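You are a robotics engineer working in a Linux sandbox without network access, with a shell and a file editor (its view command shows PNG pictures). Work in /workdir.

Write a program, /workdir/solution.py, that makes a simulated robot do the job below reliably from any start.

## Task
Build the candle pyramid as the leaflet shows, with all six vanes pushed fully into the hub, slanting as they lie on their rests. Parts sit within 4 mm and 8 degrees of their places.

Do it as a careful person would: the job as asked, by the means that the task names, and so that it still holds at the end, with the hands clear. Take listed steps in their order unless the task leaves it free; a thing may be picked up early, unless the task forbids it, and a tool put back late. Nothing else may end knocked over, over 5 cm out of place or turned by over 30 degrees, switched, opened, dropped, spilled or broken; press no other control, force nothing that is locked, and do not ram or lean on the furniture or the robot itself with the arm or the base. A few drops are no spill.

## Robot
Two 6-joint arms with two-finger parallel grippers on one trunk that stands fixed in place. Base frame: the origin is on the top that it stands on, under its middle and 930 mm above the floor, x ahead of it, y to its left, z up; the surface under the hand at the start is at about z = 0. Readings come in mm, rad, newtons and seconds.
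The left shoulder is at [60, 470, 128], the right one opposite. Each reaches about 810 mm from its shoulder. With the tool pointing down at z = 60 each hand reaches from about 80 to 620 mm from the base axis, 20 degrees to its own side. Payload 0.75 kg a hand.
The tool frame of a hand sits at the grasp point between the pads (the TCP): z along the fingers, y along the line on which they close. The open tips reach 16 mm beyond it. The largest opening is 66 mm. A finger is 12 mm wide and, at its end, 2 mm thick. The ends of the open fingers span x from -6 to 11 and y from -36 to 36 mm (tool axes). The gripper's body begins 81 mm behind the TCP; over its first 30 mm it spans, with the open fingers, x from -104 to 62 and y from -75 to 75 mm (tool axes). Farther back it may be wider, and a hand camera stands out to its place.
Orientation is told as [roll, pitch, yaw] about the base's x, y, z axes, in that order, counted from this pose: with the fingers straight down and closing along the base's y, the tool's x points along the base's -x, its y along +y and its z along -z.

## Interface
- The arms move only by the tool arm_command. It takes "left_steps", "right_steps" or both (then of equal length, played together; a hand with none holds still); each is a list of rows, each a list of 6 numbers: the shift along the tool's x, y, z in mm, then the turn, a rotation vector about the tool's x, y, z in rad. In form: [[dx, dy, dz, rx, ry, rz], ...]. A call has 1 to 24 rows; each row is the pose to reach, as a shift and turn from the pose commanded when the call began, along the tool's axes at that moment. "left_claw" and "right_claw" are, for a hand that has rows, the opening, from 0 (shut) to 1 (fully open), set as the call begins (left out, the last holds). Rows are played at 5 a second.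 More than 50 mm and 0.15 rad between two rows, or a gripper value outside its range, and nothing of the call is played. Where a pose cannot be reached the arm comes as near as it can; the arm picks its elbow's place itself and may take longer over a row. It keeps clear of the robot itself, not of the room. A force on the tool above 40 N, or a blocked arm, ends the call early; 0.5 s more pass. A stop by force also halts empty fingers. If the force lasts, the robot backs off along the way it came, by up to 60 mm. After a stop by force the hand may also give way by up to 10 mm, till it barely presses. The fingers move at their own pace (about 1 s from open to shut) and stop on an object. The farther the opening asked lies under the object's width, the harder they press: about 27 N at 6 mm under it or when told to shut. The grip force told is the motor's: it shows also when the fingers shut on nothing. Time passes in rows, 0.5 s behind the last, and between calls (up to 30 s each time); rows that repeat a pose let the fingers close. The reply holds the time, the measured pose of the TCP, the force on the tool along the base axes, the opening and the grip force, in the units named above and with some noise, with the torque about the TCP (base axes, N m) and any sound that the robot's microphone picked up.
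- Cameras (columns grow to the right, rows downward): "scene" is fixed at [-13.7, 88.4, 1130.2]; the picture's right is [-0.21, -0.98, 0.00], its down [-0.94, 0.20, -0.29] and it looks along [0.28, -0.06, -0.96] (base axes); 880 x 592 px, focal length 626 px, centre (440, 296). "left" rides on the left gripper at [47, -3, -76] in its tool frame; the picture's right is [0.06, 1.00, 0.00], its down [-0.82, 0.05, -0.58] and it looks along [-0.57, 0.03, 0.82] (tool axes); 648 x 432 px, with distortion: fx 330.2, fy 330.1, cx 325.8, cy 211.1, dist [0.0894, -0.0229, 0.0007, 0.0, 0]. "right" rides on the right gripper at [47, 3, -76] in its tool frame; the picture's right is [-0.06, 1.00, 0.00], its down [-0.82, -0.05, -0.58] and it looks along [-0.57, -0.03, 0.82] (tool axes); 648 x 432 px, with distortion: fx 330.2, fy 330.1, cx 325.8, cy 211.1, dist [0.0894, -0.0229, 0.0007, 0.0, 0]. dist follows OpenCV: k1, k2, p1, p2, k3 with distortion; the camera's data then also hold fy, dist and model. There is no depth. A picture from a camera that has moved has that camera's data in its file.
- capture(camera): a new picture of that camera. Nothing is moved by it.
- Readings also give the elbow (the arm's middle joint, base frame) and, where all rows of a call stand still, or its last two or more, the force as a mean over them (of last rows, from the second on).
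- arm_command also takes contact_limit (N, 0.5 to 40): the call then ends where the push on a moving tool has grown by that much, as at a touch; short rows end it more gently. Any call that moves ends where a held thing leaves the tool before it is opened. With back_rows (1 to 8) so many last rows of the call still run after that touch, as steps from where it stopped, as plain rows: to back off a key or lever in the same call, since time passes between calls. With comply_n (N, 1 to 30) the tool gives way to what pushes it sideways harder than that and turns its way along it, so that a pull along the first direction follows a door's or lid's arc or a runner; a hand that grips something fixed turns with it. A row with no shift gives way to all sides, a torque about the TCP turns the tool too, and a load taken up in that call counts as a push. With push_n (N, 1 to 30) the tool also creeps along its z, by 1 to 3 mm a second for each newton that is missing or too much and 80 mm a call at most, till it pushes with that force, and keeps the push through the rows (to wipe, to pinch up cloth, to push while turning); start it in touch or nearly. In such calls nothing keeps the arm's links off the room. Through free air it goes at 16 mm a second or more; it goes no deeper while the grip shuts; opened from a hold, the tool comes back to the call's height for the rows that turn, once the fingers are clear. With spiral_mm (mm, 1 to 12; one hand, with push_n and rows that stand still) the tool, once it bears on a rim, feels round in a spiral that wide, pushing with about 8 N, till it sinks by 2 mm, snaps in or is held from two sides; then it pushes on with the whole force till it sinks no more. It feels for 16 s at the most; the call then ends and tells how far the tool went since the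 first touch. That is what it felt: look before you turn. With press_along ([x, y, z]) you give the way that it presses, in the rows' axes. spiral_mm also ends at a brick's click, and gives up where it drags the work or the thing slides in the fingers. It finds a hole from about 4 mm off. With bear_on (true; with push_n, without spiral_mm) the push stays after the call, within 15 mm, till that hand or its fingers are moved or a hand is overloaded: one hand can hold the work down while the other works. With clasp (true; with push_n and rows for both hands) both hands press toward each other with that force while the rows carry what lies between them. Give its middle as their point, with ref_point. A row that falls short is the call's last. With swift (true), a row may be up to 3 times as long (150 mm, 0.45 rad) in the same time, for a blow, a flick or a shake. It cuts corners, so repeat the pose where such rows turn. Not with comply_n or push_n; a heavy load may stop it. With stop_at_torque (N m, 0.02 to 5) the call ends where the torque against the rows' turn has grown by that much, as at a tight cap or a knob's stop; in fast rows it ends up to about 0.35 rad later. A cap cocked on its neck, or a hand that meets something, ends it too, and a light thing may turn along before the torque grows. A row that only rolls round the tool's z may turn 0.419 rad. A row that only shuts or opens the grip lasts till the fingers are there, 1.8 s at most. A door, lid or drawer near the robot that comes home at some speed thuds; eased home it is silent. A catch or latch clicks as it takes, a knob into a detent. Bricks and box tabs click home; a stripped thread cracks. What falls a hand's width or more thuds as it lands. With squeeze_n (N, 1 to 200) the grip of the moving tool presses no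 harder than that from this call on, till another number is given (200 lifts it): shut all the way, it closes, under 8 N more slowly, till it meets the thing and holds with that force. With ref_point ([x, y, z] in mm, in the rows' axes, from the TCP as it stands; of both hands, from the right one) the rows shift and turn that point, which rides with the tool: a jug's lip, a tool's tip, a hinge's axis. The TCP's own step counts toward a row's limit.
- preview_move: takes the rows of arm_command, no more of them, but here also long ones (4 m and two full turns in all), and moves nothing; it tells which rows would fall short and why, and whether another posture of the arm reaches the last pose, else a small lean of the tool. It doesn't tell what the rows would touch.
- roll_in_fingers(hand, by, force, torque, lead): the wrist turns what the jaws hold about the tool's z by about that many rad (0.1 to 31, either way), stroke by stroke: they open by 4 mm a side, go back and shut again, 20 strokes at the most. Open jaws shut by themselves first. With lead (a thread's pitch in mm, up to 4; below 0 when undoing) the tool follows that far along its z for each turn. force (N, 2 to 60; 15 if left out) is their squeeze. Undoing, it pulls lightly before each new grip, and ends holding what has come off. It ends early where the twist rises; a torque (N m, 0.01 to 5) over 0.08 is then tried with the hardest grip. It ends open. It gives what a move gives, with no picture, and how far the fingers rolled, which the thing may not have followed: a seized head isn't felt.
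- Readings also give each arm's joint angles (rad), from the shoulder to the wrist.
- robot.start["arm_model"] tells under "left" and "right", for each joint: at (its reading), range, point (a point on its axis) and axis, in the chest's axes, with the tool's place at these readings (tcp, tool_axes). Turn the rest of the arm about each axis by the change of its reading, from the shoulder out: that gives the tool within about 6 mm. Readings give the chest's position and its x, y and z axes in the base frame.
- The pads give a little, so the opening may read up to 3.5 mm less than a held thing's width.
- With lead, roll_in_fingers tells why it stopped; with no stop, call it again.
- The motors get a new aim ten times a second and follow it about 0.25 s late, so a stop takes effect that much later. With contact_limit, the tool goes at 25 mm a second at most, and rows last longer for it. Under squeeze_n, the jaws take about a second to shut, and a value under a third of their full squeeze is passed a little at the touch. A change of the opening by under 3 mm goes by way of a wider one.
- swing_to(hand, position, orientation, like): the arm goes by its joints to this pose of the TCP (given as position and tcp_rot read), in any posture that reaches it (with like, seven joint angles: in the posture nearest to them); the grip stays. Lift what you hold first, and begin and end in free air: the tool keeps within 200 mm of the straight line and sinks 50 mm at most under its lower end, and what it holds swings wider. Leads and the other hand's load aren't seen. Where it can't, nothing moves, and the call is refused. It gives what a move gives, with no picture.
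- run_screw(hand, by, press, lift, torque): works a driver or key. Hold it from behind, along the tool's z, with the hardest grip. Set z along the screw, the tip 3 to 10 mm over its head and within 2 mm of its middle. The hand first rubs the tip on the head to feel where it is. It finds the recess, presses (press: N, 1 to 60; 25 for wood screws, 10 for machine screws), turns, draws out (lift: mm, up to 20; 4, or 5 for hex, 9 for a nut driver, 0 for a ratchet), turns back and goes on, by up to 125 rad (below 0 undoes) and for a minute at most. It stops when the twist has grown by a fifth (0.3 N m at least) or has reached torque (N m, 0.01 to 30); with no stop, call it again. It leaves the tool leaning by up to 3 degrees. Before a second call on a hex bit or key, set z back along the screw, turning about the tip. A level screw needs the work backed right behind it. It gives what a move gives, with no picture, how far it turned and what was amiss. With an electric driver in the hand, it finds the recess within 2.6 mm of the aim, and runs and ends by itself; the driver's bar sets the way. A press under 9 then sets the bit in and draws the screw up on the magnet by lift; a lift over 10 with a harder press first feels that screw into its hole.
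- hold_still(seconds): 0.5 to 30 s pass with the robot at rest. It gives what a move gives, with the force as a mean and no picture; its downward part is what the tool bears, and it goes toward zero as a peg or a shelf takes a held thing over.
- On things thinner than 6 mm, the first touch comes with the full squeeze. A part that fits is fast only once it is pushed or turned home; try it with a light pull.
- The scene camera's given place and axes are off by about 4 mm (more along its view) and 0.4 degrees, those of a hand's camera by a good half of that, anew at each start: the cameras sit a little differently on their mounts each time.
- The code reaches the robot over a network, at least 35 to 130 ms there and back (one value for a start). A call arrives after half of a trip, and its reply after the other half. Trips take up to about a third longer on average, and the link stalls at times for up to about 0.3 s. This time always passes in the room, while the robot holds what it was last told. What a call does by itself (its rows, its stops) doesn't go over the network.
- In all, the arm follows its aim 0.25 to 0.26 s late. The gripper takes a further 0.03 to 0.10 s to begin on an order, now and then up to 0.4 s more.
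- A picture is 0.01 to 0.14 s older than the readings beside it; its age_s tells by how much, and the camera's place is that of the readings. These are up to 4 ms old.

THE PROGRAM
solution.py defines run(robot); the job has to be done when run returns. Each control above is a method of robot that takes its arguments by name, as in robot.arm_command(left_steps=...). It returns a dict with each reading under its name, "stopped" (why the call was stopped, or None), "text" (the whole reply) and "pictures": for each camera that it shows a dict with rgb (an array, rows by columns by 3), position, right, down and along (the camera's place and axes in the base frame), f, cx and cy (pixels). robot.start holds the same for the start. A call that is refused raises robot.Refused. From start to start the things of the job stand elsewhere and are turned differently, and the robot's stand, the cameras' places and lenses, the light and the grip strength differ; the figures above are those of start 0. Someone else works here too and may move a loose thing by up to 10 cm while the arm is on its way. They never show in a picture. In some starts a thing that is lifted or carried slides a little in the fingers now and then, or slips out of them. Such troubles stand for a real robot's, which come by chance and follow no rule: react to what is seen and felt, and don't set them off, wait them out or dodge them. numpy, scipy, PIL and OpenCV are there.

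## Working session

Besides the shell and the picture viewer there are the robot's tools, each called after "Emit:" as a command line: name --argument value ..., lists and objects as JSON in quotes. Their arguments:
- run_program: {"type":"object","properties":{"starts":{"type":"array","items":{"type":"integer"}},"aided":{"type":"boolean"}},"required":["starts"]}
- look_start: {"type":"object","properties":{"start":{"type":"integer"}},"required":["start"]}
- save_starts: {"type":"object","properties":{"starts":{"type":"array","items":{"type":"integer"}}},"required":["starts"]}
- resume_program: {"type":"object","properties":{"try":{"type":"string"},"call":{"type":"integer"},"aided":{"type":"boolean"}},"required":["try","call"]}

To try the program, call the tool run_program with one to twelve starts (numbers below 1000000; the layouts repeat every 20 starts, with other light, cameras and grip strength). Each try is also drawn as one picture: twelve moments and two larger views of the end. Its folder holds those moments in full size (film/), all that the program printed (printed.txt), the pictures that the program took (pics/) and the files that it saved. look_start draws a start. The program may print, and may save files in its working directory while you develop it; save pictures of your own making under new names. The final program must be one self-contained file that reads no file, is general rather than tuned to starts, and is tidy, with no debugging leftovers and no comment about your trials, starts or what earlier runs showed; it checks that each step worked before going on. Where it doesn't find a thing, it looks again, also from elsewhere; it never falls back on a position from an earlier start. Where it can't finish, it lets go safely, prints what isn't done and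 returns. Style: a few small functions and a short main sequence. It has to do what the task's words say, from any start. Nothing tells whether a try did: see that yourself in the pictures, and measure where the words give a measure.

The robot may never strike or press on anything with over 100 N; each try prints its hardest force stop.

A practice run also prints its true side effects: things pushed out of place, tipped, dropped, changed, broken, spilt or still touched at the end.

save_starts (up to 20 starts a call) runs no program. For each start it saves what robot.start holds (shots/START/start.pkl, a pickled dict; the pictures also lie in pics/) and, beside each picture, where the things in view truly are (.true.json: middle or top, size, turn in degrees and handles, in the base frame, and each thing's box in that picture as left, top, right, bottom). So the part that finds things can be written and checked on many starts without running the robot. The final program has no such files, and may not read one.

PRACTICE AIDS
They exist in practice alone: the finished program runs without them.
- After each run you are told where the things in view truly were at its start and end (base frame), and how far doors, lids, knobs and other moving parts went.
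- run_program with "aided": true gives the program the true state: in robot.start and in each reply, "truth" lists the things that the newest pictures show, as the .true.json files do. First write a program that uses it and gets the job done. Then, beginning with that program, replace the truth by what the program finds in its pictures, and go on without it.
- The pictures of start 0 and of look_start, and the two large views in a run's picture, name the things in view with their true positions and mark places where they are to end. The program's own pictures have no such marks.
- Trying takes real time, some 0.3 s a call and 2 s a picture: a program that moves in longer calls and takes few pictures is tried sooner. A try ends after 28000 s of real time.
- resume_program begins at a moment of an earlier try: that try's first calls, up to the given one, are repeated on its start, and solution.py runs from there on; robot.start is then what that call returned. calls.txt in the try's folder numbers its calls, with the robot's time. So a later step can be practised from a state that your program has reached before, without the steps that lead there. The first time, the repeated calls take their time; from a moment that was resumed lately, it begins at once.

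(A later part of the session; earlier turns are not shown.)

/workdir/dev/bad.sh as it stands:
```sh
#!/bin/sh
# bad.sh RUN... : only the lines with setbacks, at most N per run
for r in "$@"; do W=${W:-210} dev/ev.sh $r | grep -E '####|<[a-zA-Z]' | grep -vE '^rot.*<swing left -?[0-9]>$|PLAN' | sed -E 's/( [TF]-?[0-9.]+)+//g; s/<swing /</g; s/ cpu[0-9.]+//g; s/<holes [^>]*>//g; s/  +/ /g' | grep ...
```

Emit:
run_program --starts '[188,189,190,191,192,193,194,195,196,197,198,199]'

```text
start 188: the program ran to its end; ended at 1201 s after 780 calls; force stops 0; side effects: none; picture: runs/030_start188/film.png
truly, at the start (base frame, mm): green turntable middle [136.0, 279.0, 77.0], turned 134.0 degrees; carol singer middle [414.0, -161.0, 42.0], turned 109.0 degrees; carol singer middle [115.0, -278.0, 10.0], turned 92.0 degrees; carol singer middle [383.0, -212.0, 22.0], turned 90.0 degrees; turned pillar middle [220.0, 385.0, 81.0], turned -90.0 degrees; turned pillar middle [280.0, 385.0, 81.0], turned -90.0 degrees; turned pillar middle [340.0, 385.0, 81.0], turned -90.0 degrees; turned pillar middle [400.0, 385.0, 81.0], turned -90.0 degrees; roof cross middle [422.0, 255.0, 18.0], turned -45.0 degrees; vane hub middle [454.0, -351.0, 27.0], turned -165.0 degrees; pyramid vane middle [209.0, -145.0, 30.0], turned -91.0 degrees; pyramid vane middle [209.0, -277.0, 30.0], turned -91.0 degrees; pyramid vane middle [279.0, -145.0, 30.0], turned -91.0 degrees; pyramid vane middle [279.0, -277.0, 30.0], turned -91.0 degrees; pyramid vane middle [349.0, -145.0, 30.0], turned -91.0 degrees; pyramid vane middle [349.0, -277.0, 30.0], turned -91.0 degrees
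truly, at the end (base frame, mm): green turntable middle [311.0, 40.0, 103.0], turned 122.0 degrees; carol singer middle [293.0, 6.0, 69.0], turned 158.0 degrees; carol singer middle [290.0, 72.0, 69.0], turned 40.0 degrees; carol singer middle [349.0, 41.0, 69.0], turned 43.0 degrees; turned pillar middle [371.0, -20.0, 87.0], turned 0.0 degrees; turned pillar middle [370.0, 100.0, 87.0], turned -165.0 degrees; turned pillar middle [250.0, -20.0, 87.0], turned 165.0 degrees; turned pillar middle [250.0, 100.0, 87.0], turned 150.0 degrees; roof cross middle [311.0, 40.0, 148.0], turned -135.0 degrees; vane hub middle [311.0, 40.0, 186.0], turned -3.0 degrees; pyramid vane middle [346.0, 93.0, 175.0], turned 56.0 degrees; pyramid vane middle [277.0, -14.0, 176.0], turned -122.0 degrees; pyramid vane middle [375.0, 37.0, 175.0], turned -3.0 degrees; pyramid vane middle [247.0, 44.0, 176.0], turned 176.0 degrees; pyramid vane middle [341.0, -16.0, 175.0], turned -62.0 degrees; pyramid vane middle [283.0, 97.0, 175.0], turned 116.0 degrees
The pyramid is built.

start 189: the program ran to its end; ended at 1099 s after 708 calls; force stops 0; side effects: none; picture: runs/030_start189/film.png
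truly, at the start (base frame, mm): green turntable middle [196.0, 208.0, 79.0], turned -111.0 degrees; carol singer middle [505.0, -24.0, 42.0], turned -140.0 degrees; carol singer middle [213.0, -272.0, 42.0], turned -26.0 degrees; carol singer middle [490.0, -260.0, 45.0], turned -90.0 degrees; turned pillar middle [270.0, 335.0, 81.0], turned -90.0 degrees; turned pillar middle [330.0, 335.0, 81.0], turned -90.0 degrees; turned pillar middle [390.0, 335.0, 81.0], turned -90.0 degrees; turned pillar middle [450.0, 335.0, 81.0], turned -90.0 degrees; roof cross middle [472.0, 205.0, 18.0], turned -45.0 degrees; vane hub middle [189.0, -356.0, 26.0], turned 59.0 degrees; pyramid vane middle [259.0, -195.0, 30.0], turned -91.0 degrees; pyramid vane middle [259.0, -327.0, 30.0], turned -91.0 degrees; pyramid vane middle [329.0, -195.0, 30.0], turned -91.0 degrees; pyramid vane middle [329.0, -327.0, 30.0], turned -91.0 degrees; pyramid vane middle [399.0, -195.0, 30.0], turned -91.0 degrees; pyramid vane middle [399.0, -327.0, 30.0], turned -91.0 degrees
truly, at the end (base frame, mm): green turntable middle [360.0, -10.0, 103.0], turned -16.0 degrees; carol singer middle [397.0, -20.0, 69.0], turned -108.0 degrees; carol singer middle [351.0, 27.0, 69.0], turned 49.0 degrees; carol singer middle [333.0, -36.0, 69.0], turned -15.0 degrees; turned pillar middle [420.0, -70.0, 87.0], turned 0.0 degrees; turned pillar middle [420.0, 50.0, 87.0], turned -151.0 degrees; turned pillar middle [300.0, -70.0, 87.0], turned 165.0 degrees; turned pillar middle [300.0, 50.0, 87.0], turned -166.0 degrees; roof cross middle [360.0, -10.0, 148.0], turned -45.0 degrees; vane hub middle [360.0, -10.0, 186.0], turned 49.0 degrees; pyramid vane middle [403.0, 38.0, 175.0], turned 47.0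 degrees; pyramid vane middle [320.0, -58.0, 176.0], turned -130.0 degrees; pyramid vane middle [423.0, -22.0, 175.0], turned -11.0 degrees; pyramid vane middle [299.0, 4.0, 176.0], turned 167.0 degrees; pyramid vane middle [382.0, -69.0, 175.0], turned -70.0 degrees; pyramid vane middle [341.0, 51.0, 175.0], turned 107.0 degrees
The pyramid is built.

start 190: the program ran to its end; ended at 1191 s after 764 calls; force stops 0; side effects: none; picture: runs/030_start190/film.png
truly, at the start (base frame, mm): green turntable middle [204.0, 236.0, 84.0], turned -90.0 degrees; carol singer middle [160.0, -168.0, 30.0], turned -38.0 degrees; carol singer middle [493.0, -427.0, 10.0], turned 0.0 degrees; carol singer middle [164.0, -377.0, 10.0], turned 92.0 degrees; turned pillar middle [270.0, 335.0, 81.0], turned -90.0 degrees; turned pillar middle [330.0, 335.0, 81.0], turned -90.0 degrees; turned pillar middle [390.0, 335.0, 81.0], turned -90.0 degrees; turned pillar middle [450.0, 335.0, 81.0], turned -90.0 degrees; roof cross middle [472.0, 205.0, 18.0], turned -45.0 degrees; vane hub middle [490.0, -335.0, 32.0], turned -90.0 degrees; pyramid vane middle [259.0, -195.0, 30.0], turned -91.0 degrees; pyramid vane middle [259.0, -327.0, 30.0], turned -91.0 degrees; pyramid vane middle [329.0, -195.0, 30.0], turned -91.0 degrees; pyramid vane middle [329.0, -327.0, 30.0], turned -91.0 degrees; pyramid vane middle [399.0, -195.0, 30.0], turned -91.0 degrees; pyramid vane middle [399.0, -327.0, 30.0], turned -91.0 degrees
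truly, at the end (base frame, mm): green turntable middle [361.0, -10.0, 103.0], turned -16.0 degrees; carol singer middle [351.0, 27.0, 69.0], turned 22.0 degrees; carol singer middle [334.0, -36.0, 69.0], turned -178.0 degrees; carol singer middle [397.0, -20.0, 69.0], turned 24.0 degrees; turned pillar middle [420.0, -70.0, 87.0], turned -1.0 degrees; turned pillar middle [420.0, 50.0, 87.0], turned -60.0 degrees; turned pillar middle [300.0, -70.0, 87.0], turned 165.0 degrees; turned pillar middle [300.0, 50.0, 87.0], turned 180.0 degrees; roof cross middle [360.0, -9.0, 148.0], turned -135.0 degrees; vane hub middle [361.0, -10.0, 186.0], turned 168.0 degrees; pyramid vane middle [404.0, 37.0, 175.0], turned 47.0 degrees; pyramid vane middle [319.0, -57.0, 176.0], turned -131.0 degrees; pyramid vane middle [423.0, -22.0, 175.0], turned -12.0 degrees; pyramid vane middle [299.0, 5.0, 176.0], turned 166.0 degrees; pyramid vane middle [382.0, -70.0, 175.0], turned -71.0 degrees; pyramid vane middle [342.0, 51.0, 175.0], turned 107.0 degrees
The pyramid is built.

start 191: the program ran to its end; ended at 1303 s after 355 calls; force stops 0; side effects: none; picture: runs/030_start191/film.png
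truly, at the start (base frame, mm): green turntable middle [145.0, 249.0, 84.0], turned 124.0 degrees; carol singer middle [440.0, -90.0, 45.0], turned -90.0 degrees; carol singer middle [452.0, -43.0, 42.0], turned 15.0 degrees; turned pillar middle [220.0, 385.0, 81.0], turned -90.0 degrees; turned pillar middle [280.0, 385.0, 81.0], turned -90.0 degrees; turned pillar middle [340.0, 385.0, 81.0], turned -90.0 degrees; turned pillar middle [400.0, 385.0, 81.0], turned -90.0 degrees; roof cross middle [422.0, 255.0, 18.0], turned -45.0 degrees; vane hub middle [127.0, -323.0, 20.0], turned -170.0 degrees; pyramid vane middle [209.0, -145.0, 30.0], turned -91.0 degrees; pyramid vane middle [209.0, -277.0, 30.0], turned -91.0 degrees; pyramid vane middle [279.0, -145.0, 30.0], turned -91.0 degrees; pyramid vane middle [279.0, -277.0, 30.0], turned -91.0 degrees; pyramid vane middle [349.0, -145.0, 30.0], turned -91.0 degrees; pyramid vane middle [349.0, -277.0, 30.0], turned -91.0 degrees; pyramid base middle [310.0, 40.0, 27.0], turned -90.0 degrees
truly, at the end (base frame, mm): green turntable middle [310.0, 40.0, 103.0], turned -118.0 degrees; carol singer middle [293.0, 6.0, 69.0], turned -59.0 degrees; carol singer middle [290.0, 72.0, 69.0], turned -167.0 degrees; carol singer middle [348.0, 42.0, 69.0], turned -29.0 degrees; turned pillar middle [563.0, 203.0, 10.0], turned 179.0 degrees; turned pillar middle [280.0, 385.0, 81.0], turned -90.0 degrees; turned pillar middle [340.0, 385.0, 81.0], turned -90.0 degrees; turned pillar middle [400.0, 385.0, 81.0], turned -90.0 degrees; roof cross middle [422.0, 255.0, 18.0], turned -45.0 degrees; vane hub middle [127.0, -323.0, 20.0], turned -170.0 degrees; pyramid vane middle [209.0, -145.0, 30.0], turned -91.0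 degrees; pyramid vane middle [209.0, -277.0, 30.0], turned -91.0 degrees; pyramid vane middle [279.0, -145.0, 30.0], turned -91.0 degrees; pyramid vane middle [279.0, -277.0, 30.0], turned -91.0 degrees; pyramid vane middle [349.0, -145.0, 30.0], turned -91.0 degrees; pyramid vane middle [349.0, -277.0, 30.0], turned -91.0 degrees
Stopped: the pillar step could not be finished
Not in place: 1 x hub, 4 x pillar, 1 x cross, 6 x vane

start 192: the program ran to its end; ended at 1097 s after 733 calls; force stops 0; side effects: none; picture: runs/030_start192/film.png
truly, at the start (base frame, mm): green turntable middle [136.0, 250.0, 77.0], turned -83.0 degrees; carol singer middle [415.0, -93.0, 42.0], turned -173.0 degrees; carol singer middle [452.0, 18.0, 42.0], turned -122.0 degrees; carol singer middle [444.0, -307.0, 42.0], turned -6.0 degrees; turned pillar middle [220.0, 385.0, 81.0], turned -90.0 degrees; turned pillar middle [280.0, 385.0, 81.0], turned -90.0 degrees; turned pillar middle [340.0, 385.0, 81.0], turned -90.0 degrees; turned pillar middle [400.0, 385.0, 81.0], turned -90.0 degrees; roof cross middle [422.0, 255.0, 18.0], turned -45.0 degrees; vane hub middle [445.0, -374.0, 20.0], turned 167.0 degrees; pyramid vane middle [209.0, -145.0, 30.0], turned -91.0 degrees; pyramid vane middle [209.0, -277.0, 30.0], turned -91.0 degrees; pyramid vane middle [279.0, -145.0, 30.0], turned -91.0 degrees; pyramid vane middle [279.0, -277.0, 30.0], turned -91.0 degrees; pyramid vane middle [349.0, -145.0, 30.0], turned -91.0 degrees; pyramid vane middle [349.0, -277.0, 30.0], turned -91.0 degrees
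truly, at the end (base frame, mm): green turntable middle [311.0, 40.0, 103.0], turned 3.0 degrees; carol singer middle [290.0, 72.0, 69.0], turned -140.0 degrees; turned pillar middle [371.0, -20.0, 87.0], turned -175.0 degrees; turned pillar middle [371.0, 100.0, 87.0], turned -96.0 degrees; turned pillar middle [251.0, -20.0, 87.0], turned 164.0 degrees; turned pillar middle [250.0, 100.0, 87.0], turned 179.0 degrees; roof cross middle [311.0, 40.0, 148.0], turned -45.0 degrees; vane hub middle [311.0, 40.0, 186.0], turned -6.0 degrees; pyramid vane middle [349.0, 90.0, 175.0], turned 52.0 degrees; pyramid vane middle [274.0, -11.0, 176.0], turned -126.0 degrees; pyramid vane middle [374.0, 33.0, 175.0], turned -7.0 degrees; pyramid vane middle [248.0, 48.0, 176.0], turned 172.0 degrees; pyramid vane middle [337.0, -18.0, 175.0], turned -65.0 degrees; pyramid vane middle [287.0, 99.0, 175.0], turned 112.0 degrees; long cardboard box middle [340.0, -680.0, 100.0], turned -178.0 degrees; spare bar lamp middle [128.0, 767.0, 11.0], turned -172.0 degrees
The pyramid is built.

start 193: the program ran to its end; ended at 1126 s after 740 calls; force stops 0; side effects: none; picture: runs/030_start193/film.png
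truly, at the start (base frame, mm): green turntable middle [156.0, 221.0, 77.0], turned 116.0 degrees; carol singer middle [508.0, 15.0, 42.0], turned 16.0 degrees; carol singer middle [506.0, -433.0, 10.0], turned 5.0 degrees; carol singer middle [220.0, -99.0, 42.0], turned 98.0 degrees; turned pillar middle [270.0, 335.0, 81.0], turned -90.0 degrees; turned pillar middle [330.0, 335.0, 81.0], turned -90.0 degrees; turned pillar middle [390.0, 335.0, 81.0], turned -90.0 degrees; turned pillar middle [450.0, 335.0, 81.0], turned -90.0 degrees; roof cross middle [472.0, 205.0, 18.0], turned -45.0 degrees; vane hub middle [490.0, -335.0, 32.0], turned -90.0 degrees; pyramid vane middle [259.0, -195.0, 30.0], turned -91.0 degrees; pyramid vane middle [259.0, -327.0, 30.0], turned -91.0 degrees; pyramid vane middle [329.0, -195.0, 30.0], turned -91.0 degrees; pyramid vane middle [329.0, -327.0, 30.0], turned -91.0 degrees; pyramid vane middle [399.0, -195.0, 30.0], turned -91.0 degrees; pyramid vane middle [399.0, -327.0, 30.0], turned -91.0 degrees
truly, at the end (base frame, mm): green turntable middle [360.0, -11.0, 103.0], turned -131.0 degrees; carol singer middle [348.0, 25.0, 69.0], turned -26.0 degrees; carol singer middle [397.0, -18.0, 69.0], turned -103.0 degrees; carol singer middle [336.0, -39.0, 69.0], turned 130.0 degrees; turned pillar middle [420.0, -70.0, 87.0], turned 0.0 degrees; turned pillar middle [420.0, 50.0, 87.0], turned -60.0 degrees; turned pillar middle [300.0, -71.0, 87.0], turned 165.0 degrees; turned pillar middle [300.0, 50.0, 87.0], turned -164.0 degrees; roof cross middle [360.0, -10.0, 148.0], turned -135.0 degrees; vane hub middle [361.0, -10.0, 186.0], turned 52.0 degrees; pyramid vane middle [401.0, 39.0, 175.0], turned 51.0 degrees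; pyramid vane middle [322.0, -60.0, 176.0], turned -128.0 degrees; pyramid vane middle [424.0, -19.0, 175.0], turned -8.0 degrees; pyramid vane middle [298.0, 0.0, 175.0], turned 170.0 degrees; pyramid vane middle [385.0, -69.0, 175.0], turned -68.0 degrees; pyramid vane middle [338.0, 49.0, 175.0], turned 110.0 degrees
The pyramid is built.

start 194: the program ran to its end; ended at 1490 s after 850 calls; force stops 0; side effects: none; picture: runs/030_start194/film.png
truly, at the start (base frame, mm): green turntable middle [141.0, 178.0, 84.0], turned 95.0 degrees; carol singer middle [496.0, -239.0, 22.0], turned -90.0 degrees; carol singer middle [142.0, -201.0, 30.0], turned 10.0 degrees; carol singer middle [496.0, -292.0, 22.0], turned 90.0 degrees; turned pillar middle [220.0, 285.0, 81.0], turned -90.0 degrees; turned pillar middle [280.0, 285.0, 81.0], turned -90.0 degrees; turned pillar middle [340.0, 285.0, 81.0], turned -90.0 degrees; turned pillar middle [400.0, 285.0, 81.0], turned -90.0 degrees; roof cross middle [422.0, 155.0, 18.0], turned -45.0 degrees; vane hub middle [421.0, -468.0, 20.0], turned 41.0 degrees; pyramid vane middle [209.0, -245.0, 30.0], turned -91.0 degrees; pyramid vane middle [209.0, -377.0, 30.0], turned -91.0 degrees; pyramid vane middle [279.0, -245.0, 30.0], turned -91.0 degrees; pyramid vane middle [279.0, -377.0, 30.0], turned -91.0 degrees; pyramid vane middle [349.0, -245.0, 30.0], turned -91.0 degrees; pyramid vane middle [349.0, -377.0, 30.0], turned -91.0 degrees
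truly, at the end (base frame, mm): green turntable middle [310.0, -60.0, 103.0], turned 105.0 degrees; carol singer middle [284.0, -87.0, 69.0], turned -110.0 degrees; carol singer middle [301.0, -24.0, 69.0], turned 56.0 degrees; carol singer middle [347.0, -70.0, 69.0], turned 103.0 degrees; turned pillar middle [247.0, 154.0, 37.0], turned -110.0 degrees; turned pillar middle [371.0, -120.0, 87.0], turned 165.0 degrees; turned pillar middle [371.0, 0.0, 87.0], turned -75.0 degrees; turned pillar middle [250.0, -121.0, 87.0], turned 165.0 degrees; roof cross middle [422.0, 155.0, 18.0], turned -45.0 degrees; vane hub middle [421.0, -468.0, 20.0], turned 41.0 degrees; pyramid vane middle [209.0, -245.0, 30.0], turned -91.0 degrees; pyramid vane middle [209.0, -377.0, 30.0], turned -91.0 degrees; pyramid vane middle [279.0, -245.0, 30.0], turned -91.0 degrees; pyramid vane middle [279.0, -377.0, 30.0], turned -91.0 degrees; pyramid vane middle [349.0, -245.0, 30.0], turned -91.0 degrees; pyramid vane middle [349.0, -377.0, 30.0], turned -91.0 degrees
Stopped: the pillar step could not be finished
Not in place: 1 x hub, 1 x pillar, 1 x cross, 6 x vane

start 195: the program ran to its end; ended at 1187 s after 741 calls; force stops 0; side effects: none; picture: runs/030_start195/film.png
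truly, at the start (base frame, mm): green turntable middle [131.0, 141.0, 79.0], turned -7.0 degrees; carol singer middle [496.0, -288.0, 22.0], turned -90.0 degrees; carol singer middle [168.0, -85.0, 42.0], turned 52.0 degrees; carol singer middle [116.0, -282.0, 30.0], turned 30.0 degrees; turned pillar middle [340.0, 285.0, 81.0], turned -90.0 degrees; turned pillar middle [400.0, 285.0, 81.0], turned -90.0 degrees; roof cross middle [422.0, 155.0, 18.0], turned -45.0 degrees; vane hub middle [266.0, -478.0, 20.0], turned -170.0 degrees; pyramid vane middle [209.0, -245.0, 30.0], turned -91.0 degrees; pyramid vane middle [209.0, -377.0, 30.0], turned -91.0 degrees; pyramid vane middle [279.0, -245.0, 30.0], turned -91.0 degrees; pyramid vane middle [279.0, -377.0, 30.0], turned -91.0 degrees; pyramid vane middle [349.0, -245.0, 30.0], turned -91.0 degrees; pyramid vane middle [349.0, -377.0, 30.0], turned -91.0 degrees; long cardboard box middle [340.0, -780.0, 100.0], turned -178.0 degrees; pyramid base middle [310.0, -60.0, 27.0], turned -90.0 degrees
truly, at the end (base frame, mm): green turntable middle [310.0, -60.0, 103.0], turned -5.0 degrees; carol singer middle [348.0, -63.0, 69.0], turned 18.0 degrees; carol singer middle [294.0, -25.0, 69.0], turned 76.0 degrees; carol singer middle [289.0, -91.0, 69.0], turned 71.0 degrees; turned pillar middle [370.0, 0.0, 87.0], turned -165.0 degrees; turned pillar middle [370.0, -120.0, 87.0], turned -165.0 degrees; turned pillar middle [250.0, -120.0, 87.0], turned 22.0 degrees; turned pillar middle [250.0, 0.0, 87.0], turned -166.0 degrees; roof cross middle [310.0, -60.0, 148.0], turned -135.0 degrees; vane hub middle [311.0, -60.0, 186.0], turned 46.0 degrees; pyramid vane middle [356.0, -15.0, 175.0], turned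 44.0 degrees; pyramid vane middle [267.0, -105.0, 176.0], turned -134.0 degrees; pyramid vane middle [373.0, -75.0, 175.0], turned -14.0 degrees; pyramid vane middle [250.0, -43.0, 176.0], turned 164.0 degrees; pyramid vane middle [330.0, -121.0, 175.0], turned -72.0 degrees; pyramid vane middle [295.0, 2.0, 175.0], turned 104.0 degrees
The pyramid is built.

start 196: the program ran to its end; ended at 1335 s after 819 calls; force stops 0; side effects: none; picture: runs/030_start196/film.png
truly, at the start (base frame, mm): green turntable middle [121.0, 88.0, 79.0], turned -8.0 degrees; carol singer middle [400.0, -253.0, 42.0], turned 32.0 degrees; carol singer middle [399.0, -172.0, 42.0], turned 118.0 degrees; carol singer middle [229.0, -364.0, 30.0], turned -30.0 degrees; turned pillar middle [220.0, 385.0, 81.0], turned -90.0 degrees; turned pillar middle [280.0, 385.0, 81.0], turned -90.0 degrees; turned pillar middle [340.0, 385.0, 81.0], turned -90.0 degrees; turned pillar middle [400.0, 385.0, 81.0], turned -90.0 degrees; roof cross middle [422.0, 255.0, 18.0], turned -45.0 degrees; vane hub middle [385.0, -384.0, 20.0], turned 160.0 degrees; pyramid vane middle [209.0, -145.0, 30.0], turned -91.0 degrees; pyramid vane middle [209.0, -277.0, 30.0], turned -91.0 degrees; pyramid vane middle [279.0, -145.0, 30.0], turned -91.0 degrees; pyramid vane middle [279.0, -277.0, 30.0], turned -91.0 degrees; pyramid vane middle [349.0, -145.0, 30.0], turned -91.0 degrees; pyramid vane middle [349.0, -277.0, 30.0], turned -91.0 degrees
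truly, at the end (base frame, mm): green turntable middle [310.0, 40.0, 103.0], turned 6.0 degrees; carol singer middle [294.0, 6.0, 69.0], turned 100.0 degrees; carol singer middle [348.0, 44.0, 69.0], turned 96.0 degrees; carol singer middle [288.0, 71.0, 69.0], turned 96.0 degrees; turned pillar middle [370.0, -20.0, 87.0], turned 0.0 degrees; turned pillar middle [370.0, 100.0, 87.0], turned -165.0 degrees; turned pillar middle [250.0, -20.0, 87.0], turned 165.0 degrees; turned pillar middle [250.0, 100.0, 87.0], turned 165.0 degrees; roof cross middle [310.0, 41.0, 148.0], turned -45.0 degrees; vane hub middle [310.0, 41.0, 186.0], turned -127.0 degrees; pyramid vane middle [273.0, -10.0, 176.0], turned -126.0 degrees; pyramid vane middle [248.0, 49.0, 176.0], turned 172.0 degrees; pyramid vane middle [374.0, 33.0, 175.0], turned -7.0 degrees; pyramid vane middle [286.0, 99.0, 175.0], turned 112.0 degrees; pyramid vane middle [336.0, -18.0, 175.0], turned -66.0 degrees; pyramid vane middle [349.0, 91.0, 175.0], turned 52.0 degrees
The pyramid is built.

start 197: the program ran to its end; ended at 1149 s after 776 calls; force stops 0; side effects: none; picture: runs/030_start197/film.png
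truly, at the start (base frame, mm): green turntable middle [240.0, 245.0, 94.0], turned -90.0 degrees; carol singer middle [442.0, -8.0, 42.0], turned -49.0 degrees; carol singer middle [260.0, -384.0, 30.0], turned -173.0 degrees; carol singer middle [402.0, -212.0, 42.0], turned 157.0 degrees; turned pillar middle [220.0, 385.0, 81.0], turned -90.0 degrees; turned pillar middle [280.0, 385.0, 81.0], turned -90.0 degrees; turned pillar middle [340.0, 385.0, 81.0], turned -90.0 degrees; turned pillar middle [400.0, 385.0, 81.0], turned -90.0 degrees; roof cross middle [422.0, 255.0, 18.0], turned -45.0 degrees; vane hub middle [133.0, -205.0, 20.0], turned -20.0 degrees; pyramid vane middle [209.0, -145.0, 30.0], turned -91.0 degrees; pyramid vane middle [209.0, -277.0, 30.0], turned -91.0 degrees; pyramid vane middle [279.0, -145.0, 30.0], turned -91.0 degrees; pyramid vane middle [279.0, -277.0, 30.0], turned -91.0 degrees; pyramid vane middle [349.0, -145.0, 30.0], turned -91.0 degrees; pyramid vane middle [349.0, -277.0, 30.0], turned -91.0 degrees
truly, at the end (base frame, mm): green turntable middle [311.0, 40.0, 103.0], turned 5.0 degrees; carol singer middle [349.0, 43.0, 69.0], turned -28.0 degrees; carol singer middle [295.0, 5.0, 69.0], turned 172.0 degrees; carol singer middle [289.0, 71.0, 69.0], turned -122.0 degrees; turned pillar middle [371.0, -20.0, 87.0], turned -180.0 degrees; turned pillar middle [371.0, 100.0, 87.0], turned -90.0 degrees; turned pillar middle [250.0, -20.0, 87.0], turned 165.0 degrees; turned pillar middle [251.0, 100.0, 87.0], turned 179.0 degrees; roof cross middle [311.0, 40.0, 148.0], turned -45.0 degrees; vane hub middle [311.0, 40.0, 186.0], turned 118.0 degrees; pyramid vane middle [346.0, 94.0, 175.0], turned 56.0 degrees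; pyramid vane middle [278.0, -14.0, 176.0], turned -121.0 degrees; pyramid vane middle [375.0, 38.0, 175.0], turned -2.0 degrees; pyramid vane middle [247.0, 44.0, 176.0], turned 176.0 degrees; pyramid vane middle [341.0, -15.0, 175.0], turned -61.0 degrees; pyramid vane middle [282.0, 97.0, 175.0], turned 116.0 degrees
The pyramid is built.

start 198: the program ran to its end; ended at 1210 s after 761 calls; force stops 0; side effects: none; picture: runs/030_start198/film.png
truly, at the start (base frame, mm): green turntable middle [180.0, 207.0, 84.0], turned -82.0 degrees; carol singer middle [187.0, -94.0, 30.0], turned -14.0 degrees; carol singer middle [457.0, -255.0, 42.0], turned -120.0 degrees; carol singer middle [430.0, -470.0, 30.0], turned 21.0 degrees; turned pillar middle [270.0, 285.0, 81.0], turned -90.0 degrees; turned pillar middle [330.0, 285.0, 81.0], turned -90.0 degrees; turned pillar middle [390.0, 285.0, 81.0], turned -90.0 degrees; turned pillar middle [450.0, 285.0, 81.0], turned -90.0 degrees; roof cross middle [472.0, 155.0, 18.0], turned -45.0 degrees; vane hub middle [261.0, -477.0, 20.0], turned -93.0 degrees; pyramid vane middle [259.0, -245.0, 30.0], turned -91.0 degrees; pyramid vane middle [259.0, -377.0, 30.0], turned -91.0 degrees; pyramid vane middle [329.0, -245.0, 30.0], turned -91.0 degrees; pyramid vane middle [329.0, -377.0, 30.0], turned -91.0 degrees; pyramid vane middle [399.0, -245.0, 30.0], turned -91.0 degrees; pyramid vane middle [399.0, -377.0, 30.0], turned -91.0 degrees
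truly, at the end (base frame, mm): green turntable middle [361.0, -60.0, 103.0], turned -135.0 degrees; carol singer middle [351.0, -23.0, 69.0], turned 15.0 degrees; carol singer middle [397.0, -69.0, 69.0], turned -33.0 degrees; carol singer middle [334.0, -86.0, 69.0], turned 143.0 degrees; turned pillar middle [420.0, 0.0, 87.0], turned 164.0 degrees; turned pillar middle [300.0, -120.0, 87.0], turned 165.0 degrees; turned pillar middle [301.0, 0.0, 87.0], turned -165.0 degrees; roof cross middle [361.0, -60.0, 148.0], turned -135.0 degrees; vane hub middle [361.0, -60.0, 186.0], turned -70.0 degrees; pyramid vane middle [402.0, -12.0, 175.0], turned 49.0 degrees; pyramid vane middle [321.0, -109.0, 176.0], turned -129.0 degrees; pyramid vane middle [423.0, -71.0, 175.0], turned -10.0 degrees; pyramid vane middle [299.0, -47.0, 176.0], turned 168.0 degrees; pyramid vane middle [383.0, -119.0, 175.0], turned -69.0 degrees; pyramid vane middle [340.0, 0.0, 175.0], turned 109.0 degrees; spare bar lamp middle [177.0, 667.0, 11.0], turned -172.0 degrees
The pyramid is built.

start 199: the program ran to its end; ended at 998 s after 519 calls; force stops 0; side effects: pyramid roof is still touched; picture: runs/030_start199/film.png
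truly, at the start (base frame, mm): green turntable middle [132.0, 205.0, 84.0], turned 42.0 degrees; carol singer middle [111.0, 48.0, 10.0], turned 94.0 degrees; carol singer middle [416.0, -306.0, 42.0], turned -13.0 degrees; carol singer middle [316.0, -418.0, 30.0], turned -140.0 degrees; turned pillar middle [280.0, 335.0, 81.0], turned -90.0 degrees; turned pillar middle [340.0, 335.0, 81.0], turned -90.0 degrees; turned pillar middle [400.0, 335.0, 81.0], turned -90.0 degrees; roof cross middle [422.0, 205.0, 18.0], turned -45.0 degrees; vane hub middle [452.0, -421.0, 20.0], turned -43.0 degrees; pyramid vane middle [209.0, -195.0, 30.0], turned -91.0 degrees; pyramid vane middle [209.0, -327.0, 30.0], turned -91.0 degrees; pyramid vane middle [279.0, -195.0, 30.0], turned -91.0 degrees; pyramid vane middle [279.0, -327.0, 30.0], turned -91.0 degrees; pyramid vane middle [349.0, -195.0, 30.0], turned -91.0 degrees; pyramid vane middle [349.0, -327.0, 30.0], turned -91.0 degrees; pyramid base middle [310.0, -10.0, 27.0], turned -90.0 degrees
truly, at the end (base frame, mm): green turntable middle [310.0, -10.0, 103.0], turned 118.0 degrees; carol singer middle [292.0, 23.0, 69.0], turned -116.0 degrees; carol singer middle [348.0, -12.0, 69.0], turned -49.0 degrees; carol singer middle [290.0, -43.0, 69.0], turned -155.0 degrees; turned pillar middle [374.0, -72.0, 88.0], turned -14.0 degrees; turned pillar middle [376.0, 56.0, 88.0], turned -75.0 degrees; turned pillar middle [250.0, -70.0, 87.0], turned 165.0 degrees; turned pillar middle [250.0, 50.0, 87.0], turned -180.0 degrees; roof cross middle [394.0, 19.0, 81.0], turned -116.0 degrees; vane hub middle [452.0, -421.0, 20.0], turned -43.0 degrees; pyramid vane middle [209.0, -195.0, 30.0], turned -91.0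 degrees; pyramid vane middle [209.0, -327.0, 30.0], turned -91.0 degrees; pyramid vane middle [279.0, -195.0, 30.0], turned -91.0 degrees; pyramid vane middle [279.0, -327.0, 30.0], turned -91.0 degrees; pyramid vane middle [349.0, -195.0, 30.0], turned -91.0 degrees; pyramid vane middle [349.0, -327.0, 30.0], turned -91.0 degrees
Stopped: the cross step could not be finished
Not in place: 1 x hub, 1 x cross, 6 x vane
```

```bash
cd /workdir; cat src/*.py > solution.py; N=16 W=260 dev/bad.sh 030_start191 030_start194 030_start199
```

```text
#### 030_start191
sin2 c64 t102: raz-28/lean23/dn g18.3 <DROP singer [ 119. -287. 119.]> !79 ['heard: thud'] <the singer left the fingers>
sin4 c121 t186: <the singer is not where it was seen>
sin4 c174 t275: <the singer was not found>
pil5 c245 t387: laz-150/lean35/dn g18.5 <DROP pillar [170. 214. 163.]> <the pillar left the fingers>
pil5 c258 t421: lNONE <staging 16> lNONE <no grasp for the pillar>
pil5 c269 t470: laz44/lean39/up <the pillar is not as it was seen>
pil5 c273 t512: laz26/lean33/up g0.0 <the fingers shut to 0.0 mm on the pillar>
pil5 c293 t604: lNONE <staging 17> lNONE <no grasp for the pillar>
pil5 c313 t836: lNONE <staging 18> lNONE <no grasp for the pillar>
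pil5 c321 t936: lNONE <staging 19> lNONE <no grasp for the pillar>
pil5 c337 t1132: idF lNONE <staging 18> lNONE <no grasp for the pillar>
pil5 c349 t1238: idF lNONE <staging 18> lNONE <no grasp for the pillar> <Stopped: the pillar step could not be finished> <Not in place: 1 x hub, 4 x pillar, 1 x cross, 6 x >
#### 030_start194
sin2 c66 t109: lNONE <staging 19> raz-180/lean16/dn g18.7 raz90/lean41/up g18.5 > 4.1 0.6
sin3 c116 t212: lNONE <staging 18> raz-0/lean0/dn g18.8 raz120/lean44/up g18.6 > 8.8 > 3.7 1.1 0.8
pil5 c212 t370: laz45/lean45/dn g17.9 <DROP pillar [-112. 229. 134.]> <the pillar left the fingers>
pil5 c226 t413: idF idF <the pillar is not where it was seen>
pil5 c338 t585: <the pillar was not found>
pil5 c822 t1437: idF idF <the pillar is not where it was seen> <Stopped: the pillar step could not be finished> <Not in place: 1 x hub, 1 x pillar, 1 x cross, 6 x >
#### 030_start199
sin2 c64 t103: lNONE <staging 16> laz2/lean0/up g18.9 <DROP singer [-128. 87. 51.]> <the singer left the fingers>
cro9 c318 t535: laz45/lean20/dn g25.1 <DROP cross [ 63. 50. 219.]> <the cross left the fingers>
cro9 c331 t565: idF idF <the cross is not where it was seen>
cro9 c346 t600: <the cross was not found>
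cro9 c495 t944: laz-123/lean52/dn g25.3 <no clear way for the left arm> <Stopped: the cross step could not be finished> <staging aside> <While clearing the hands: no clear way for the lef> <Not in place: 1 x hub, 1 x cross, 6 x vane>
```

```bash
cd /workdir; python3 - <<'E'
from PIL import Image
import glob,os
im=Image.new('RGB',(3*640,400))
for r,s in enumerate((191,194,199)):
    f=sorted(glob.glob(f'runs/030_start{s}/film/*.png'))
    im.paste(Image.open(f[-1]),(r*640,0))
im.save('/tmp/v.png')
E
cat src/g_bench.py
```

```text
# ---------------------------------------------------------------- the bench: what stands where, and looking at it

class Bench:
    def __init__(self, robot):
        self.robot = robot
        self.stand = Frame(pose([-330, 0, 0]), stand_shape())
        self.shoulders = Frame(pose(), shoulders_shape(), self.stand)
        self.room, self.lamp, self.mat, self.racks, self.base = (
            Frame(pose(), shape()) for shape in (room_shape, lamp_shape, mat_shape, racks_shape, base_shape))
        self.turntable, self.hub, self.cross = Part(TURNTABLE), Part(HUB), Part(CROSS, CROSS_REST)
        self.singers = [Part(SINGER) for _ in SINGER_HOLES]
        self.pillars = [Part(PILLAR, T) for T in PILLAR_RACK]
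        self.vanes = [Part(VANE, T) for T in VANE_RESTS]
        self.parts = [self.turntable, self.hub, *self.singers, *self.pillars, self.cross, *self.vanes]
        self.left, self.right = self.arms = [Arm(robot, name, self.stand) for name in ('left', 'right')]
        self.scene_error = pose()

    def other(self, arm):
        return self.right if arm is self.left else self.left

    def arm_with(self, part):
        return next((arm for arm in self.arms if arm.held is part), None)

    def things(self):
        found = [p for p in self.parts if p.found]
        return [self.lamp, self.shoulders, self.room, self.stand, *self.landmarks(), *found]

    def bodies(self):
        """What hides things in a picture."""
        return self.things()[2:] + self.left.bodies + self.right.bodies

    def obstacles(self, arm):
        return [b for b in self.things() if arm.hand not in b.chain()] + self.other(arm).bodies

    def riders(self, part):
        """The part and all that is fitted to it."""
        return [p for p in [self.base, *self.parts] if part in p.chain()]

    def landmarks(self):
        return [self.mat, self.racks, self.base]


def scene_view(bench, picture=None):
    picture = picture or bench.robot.capture(camera='scene')['pictures']['scene']
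    return View(picture, camera_pose(picture) @ bench.scene_error, bench.stand, bench.bodies())


def hand_view(bench, arm):
    picture = bench.robot.capture(camera=arm.name)['pictures'][arm.name]
    arm.take_reading(camera_pose(picture) @ inv(arm.nominal_camera))
    return View(picture, arm.camera.T, arm.hand, bench.bodies())


def find_mat(bench):
    """Find where the robot stands to the mat, from the scene camera."""
    view = scene_view(bench)
    marks = bench.landmarks() + [p for p in bench.parts if p.found]
    view.bodies = [bench.room, *marks]
    rough = Fit([view], marks, {bench.stand: spread([60, 60, 0], [0, 0, 1.5])})
    rough.sweep()
    rough.sweep(0.25)
    for arm in bench.arms:
        arm.show()
    view.bodies = bench.bodies()
    fit = Fit([view], marks, {bench.stand: spread([10, 10, 0], [0, 0, 0.7]), view: spread([3, 3, 6], 0.4)}).refine()
    bench.scene_error = bench.scene_error @ inv(fit.prior[1]) @ view.T
    for arm in bench.arms:
        arm.show()
    if fit.support(*marks)[0] < 0.5:
        raise Failed('the mat was not found')


def calibrate_camera(robot, arm):
    """Find how the hand's camera sits on its mount from the open fingers in its pictures."""
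    arm.grip(FULL_OPENING)
    reading = arm.tool_reading(robot.hold_still(seconds=2))
    pictures = [robot.capture(camera=arm.name)['pictures'][arm.name], robot.start['pictures'][arm.name]]
    arm.nominal_camera = inv(reading) @ camera_pose(pictures[0])
    fingers = [Frame(f.T, f.shape) for f in arm.fingers]
    arm.camera.T = arm.nominal_camera
    fit = Fit([View(p, pose(), arm.camera, fingers) for p in pictures], fingers,
              {arm.camera: spread([1.5, 1.5, 2.5], 0.2)})
    fit.sweep()
    fit.refine()


def fit_roughly(views, subjects, frame, root):
    fit = Fit(views, subjects, {frame: root})
    if fit.sweep() > 3:
        fit.sweep(0.5)
    fit.refine((6, 3))


def look(bench, arms, doubts=None, earlier=()):
    """Take a picture with each of these hands, and fit the hands, the base and the doubted parts to them."""
    views, doubts = [hand_view(bench, arm) for arm in arms], doubts or {}
    roots = {arm.hand: np.linalg.cholesky(arm.doubt()[1]) for arm in arms}
    fit = Fit(views + list(earlier), bench.landmarks() + list(doubts),
              {**roots, bench.base: spread([0.4, 0.4, 0], [0, 0, 0.2]), **doubts})
    marks = bench.landmarks() + [p for p in bench.parts if p.sure and p not in doubts and p.parent is None]
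    for arm, view in zip(arms, views):
        fit_roughly([view], marks, arm.hand, 1.5 * roots[arm.hand])
    for part, root in doubts.items():
        fit_roughly(fit.views, bench.riders(part), part, root)
    fit.refine((3, 2))
    seen = [(arm, arm.hand.T, fit.doubt(arm.hand)) for arm in arms]
    for view in views:
        view.freeze([b for arm in bench.arms for b in arm.bodies])
    for arm, T, covariance in seen:
        arm.learn(T, covariance)
    if fit.expected(bench.base) > 60 and fit.support(bench.base)[0] < 0.3:
        follow_base(bench, views)
    return fit


def follow_base(bench, views):
    """Find the base anew; if it stands elsewhere, the step in hand is given up."""
    base, before, scene = bench.base, bench.base.T, scene_view(bench)
    for shown, shift, tilt in (([scene], 45, 0), ([scene], 3, 15), ([scene, *views], 2, 2)):
        fit = Fit(shown, bench.riders(base), {base: spread([shift, shift, 0], [0, 0, tilt])})
        fit.sweep()
        fit.refine((5, 3, 2))
    if fit.support(base)[0] > 0.5 and norm(offset(before, base.T)[:3]) > 2:
        raise Failed('the base has been moved')
    base.T = before


def peek(bench, doubts):
    """Fit the doubted parts alone to a picture from each hand, for when the whole pyramid may be leaning."""
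    views = [hand_view(bench, arm) for arm in bench.arms]
    fit = Fit(views, list(doubts), doubts)
    for part, root in doubts.items():
        fit_roughly(views, bench.riders(part), part, root)
    return fit.refine((3, 2))


def borne_out(fit, part):
    """Whether the pictures show the part's edges; where these are faint, its colour must fill its outline."""
    share, count = fit.support(part)
    return count > 12 and (share > 0.45 or share > 0.2 and fit.filled(part) > 0.8)


def missing(fit, part):
    """Whether the part should show well in the pictures, and does not."""
    return fit.expected(part) > 40 and fit.support(part)[0] < 0.25 and fit.filled(part) < 0.5


def find_holes(turntable, views):
    """Turn the empty turntable about its shaft till its holes lie on the dark spots of its disc."""
    angles = rad(np.arange(-60, 60, 2))
    ring = np.array([0 * X] + [6.8 * level(k * np.pi / 3) for k in range(6)])
    points = apply(turntable.world(), [rot(a * Z) @ hole + ring for a in angles for hole in SINGER_HOLES])
    darkness = np.zeros(len(points))
    for view in views:
        pixels, away = view.project(points), points[:, 0] - view.eye()
        light = np.log(lookup(view.rgb, pixels)[..., 1] + 5)
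        clear = cast(view.bodies, view.eye(), unit(away))[0] > np.linalg.norm(away, axis=1) - 5
        darkness += np.clip(light[:, 1:].min(1) - light[:, 0], 0, 0.6) * (clear & view.inside(pixels).all(1))
    turntable.T = turntable.T @ turn(angles[np.argmax(darkness.reshape(-1, 3).sum(1) - 0.05 * abs(angles))] * Z)
    Fit(views, [turntable], {turntable: turntable.spread(0.3, [0.3, 0.3, 3])}).refine((5, 3, 2))


def find_turn(bench, holder, views):
    """See if the turntable or the hub is turned as thought, and else try it at every turn about the shaft."""
    riders, start = bench.riders(holder), holder.T
    if riders == [bench.turntable]:
        return find_holes(holder, views)
    results = [(12, start)]
    for angle in rad(np.arange(0, 360, 20)):
        holder.T = start @ turn(angle * Z)
        fit = Fit(views, riders, {holder: holder.spread(0.5, [1, 1, 5])})
        fit.sweep(budget=400)
        share, count = fit.refine((5, 3, 2)).support(*(riders[1:] or riders))
        results.append((share * share * count * (share > 0.4) * (1 if np.cos(angle) > 0.9 else 0.75), holder.T))
        if angle == 0 and share > 0.55 and count > 40:
            break
    holder.T = max(results, key=lambda r: r[0])[1]


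def find_in_hand(part, seen):
    """Try a held part swung, rolled or slid between the pads; True if the pictures bear that out better than `seen`."""
    def score(fit):
        return fit.merit(part) * fit.filled(part)

    def settle(T, sweep):
        part.T, pivot = T, PAD - T[:3, 3]
        if sweep:
            between_pads = np.kron(np.eye(2), T[:3, :3].T) @ spread([7, 0, 7], [0, 3.5, 0], pivot)
            fit = Fit(seen.views, [part], {part: between_pads})
            fit.sweep()
            fit.sweep(0.5, 1000)
        fit = Fit(seen.views, [part], {part: part.spread(2, 4, pivot @ T[:3, :3])}).refine((6, 3, 2))
        return score(fit), borne_out(fit, part) and fit.filled(part) > 0.35, part.T

    start, to_beat = part.T, 1.3 * score(seen) * borne_out(seen, part)
    swung = [pose(PAD, rot(rad(a) * Y)) @ pose(-PAD) @ start for a in (0, -12, 12, -25, 25, -40, 40, -55, 55, -70, 70)]
    rolled = [start @ turn(rad(a) * X) for a in (-30, -15, 15, 30) if part.kind is VANE]
    best = max((settle(T, True) for T in swung + rolled), key=lambda r: r[0])[2]
    slid = [best @ pose(d * unit(part.kind.middle)) for d in range(-20, 21, 4)]
    merit, sound, best = max((settle(T, False) for T in slid), key=lambda r: r[0])
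    moved = norm(apply(best, part.kind.middle) - apply(start, part.kind.middle))
    part.T = best if sound and merit > to_beat and (moved > 2 or norm(offset(start, best)[3:]) > rad(4)) else start
    return part.T is best


def find_in_socket(bench, view, vane):
    """See if a lost vane sits in a socket that was thought to be free."""
    seats = free_seats(bench.hub, SOCKETS, bench.vanes)
    view.bodies.append(vane)
    for seat in seats:
        vane.parent, vane.T = bench.hub, seat
        fit = Fit([view], [vane], {vane: vane.spread(3, 3)})
        fit.sweep()
        if fit.refine((3, 2)).support(vane)[0] > 0.4 and fit.filled(vane) > 0.7:
            vane.T, vane.found, vane.sure = seat, True, True
            return True
    view.bodies.remove(vane)
    vane.lose()
    return False


def free_seats(holder, seats, parts):
    """The seats on a holder that none of these parts has taken."""
    return [T for T in seats
            if all(norm(apply(T, p.kind.middle) - apply(p.T, p.kind.middle)) > 35 for p in parts if p.parent is holder)]


def identify(views, part):
    """Fit the part to the patch of its colour in the last view; True if the pictures bear that out."""
    part.ride(None)
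    for view in views:
        view.bodies = [b for b in view.bodies if b is not part] + [part]
    tried, results, found = [], [(0, 0, part.T)], recognise(views[-1], part)
    for score, T in [(found[0][0] if found else 1, part.T)] + found:
        doubtful = max(results, key=lambda r: r[0])[1] < 0.9
        if len(tried) < (60 if doubtful else 6) and all(differ(part.kind, T, other) for other in tried):
            tried.append(T)
            part.T = T
            fit = Fit(views, [part], {part: part.spread(4, 9)})
            fit.sweep(budget=3000)
            fit.sweep(0.5, 1000)
            fit.refine((6, 3, 2))
            results.append((fit.merit(part) * score * borne_out(fit, part), fit.support(part)[0], part.T))
    best, _, part.T = max(results, key=lambda r: r[0])
    part.found = part.sure = best > 0
    if part.kind.two_sided and part.T[2, 2] < 0:
        part.flip()
    part.unsink(views[-1].eye(), 30)
    return part.sure


def differ(kind, A, B):
    turned = angle_between(A[:3, 2], B[:3, 2]) if kind.round else deg(norm(offset(A, B)[3:]))
    return turned > 15 or norm(apply(A, kind.middle) - apply(B, kind.middle)) > kind.radius / 2


def spot_lost(bench, view):
    """Give a rough place to each lost part that shows in the view."""
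    for part in bench.parts:
        found = [] if part.found else recognise(view, part)
        if found:
            part.T, part.found, part.sure = found[0][1], True, False
            view.bodies.append(part)
```

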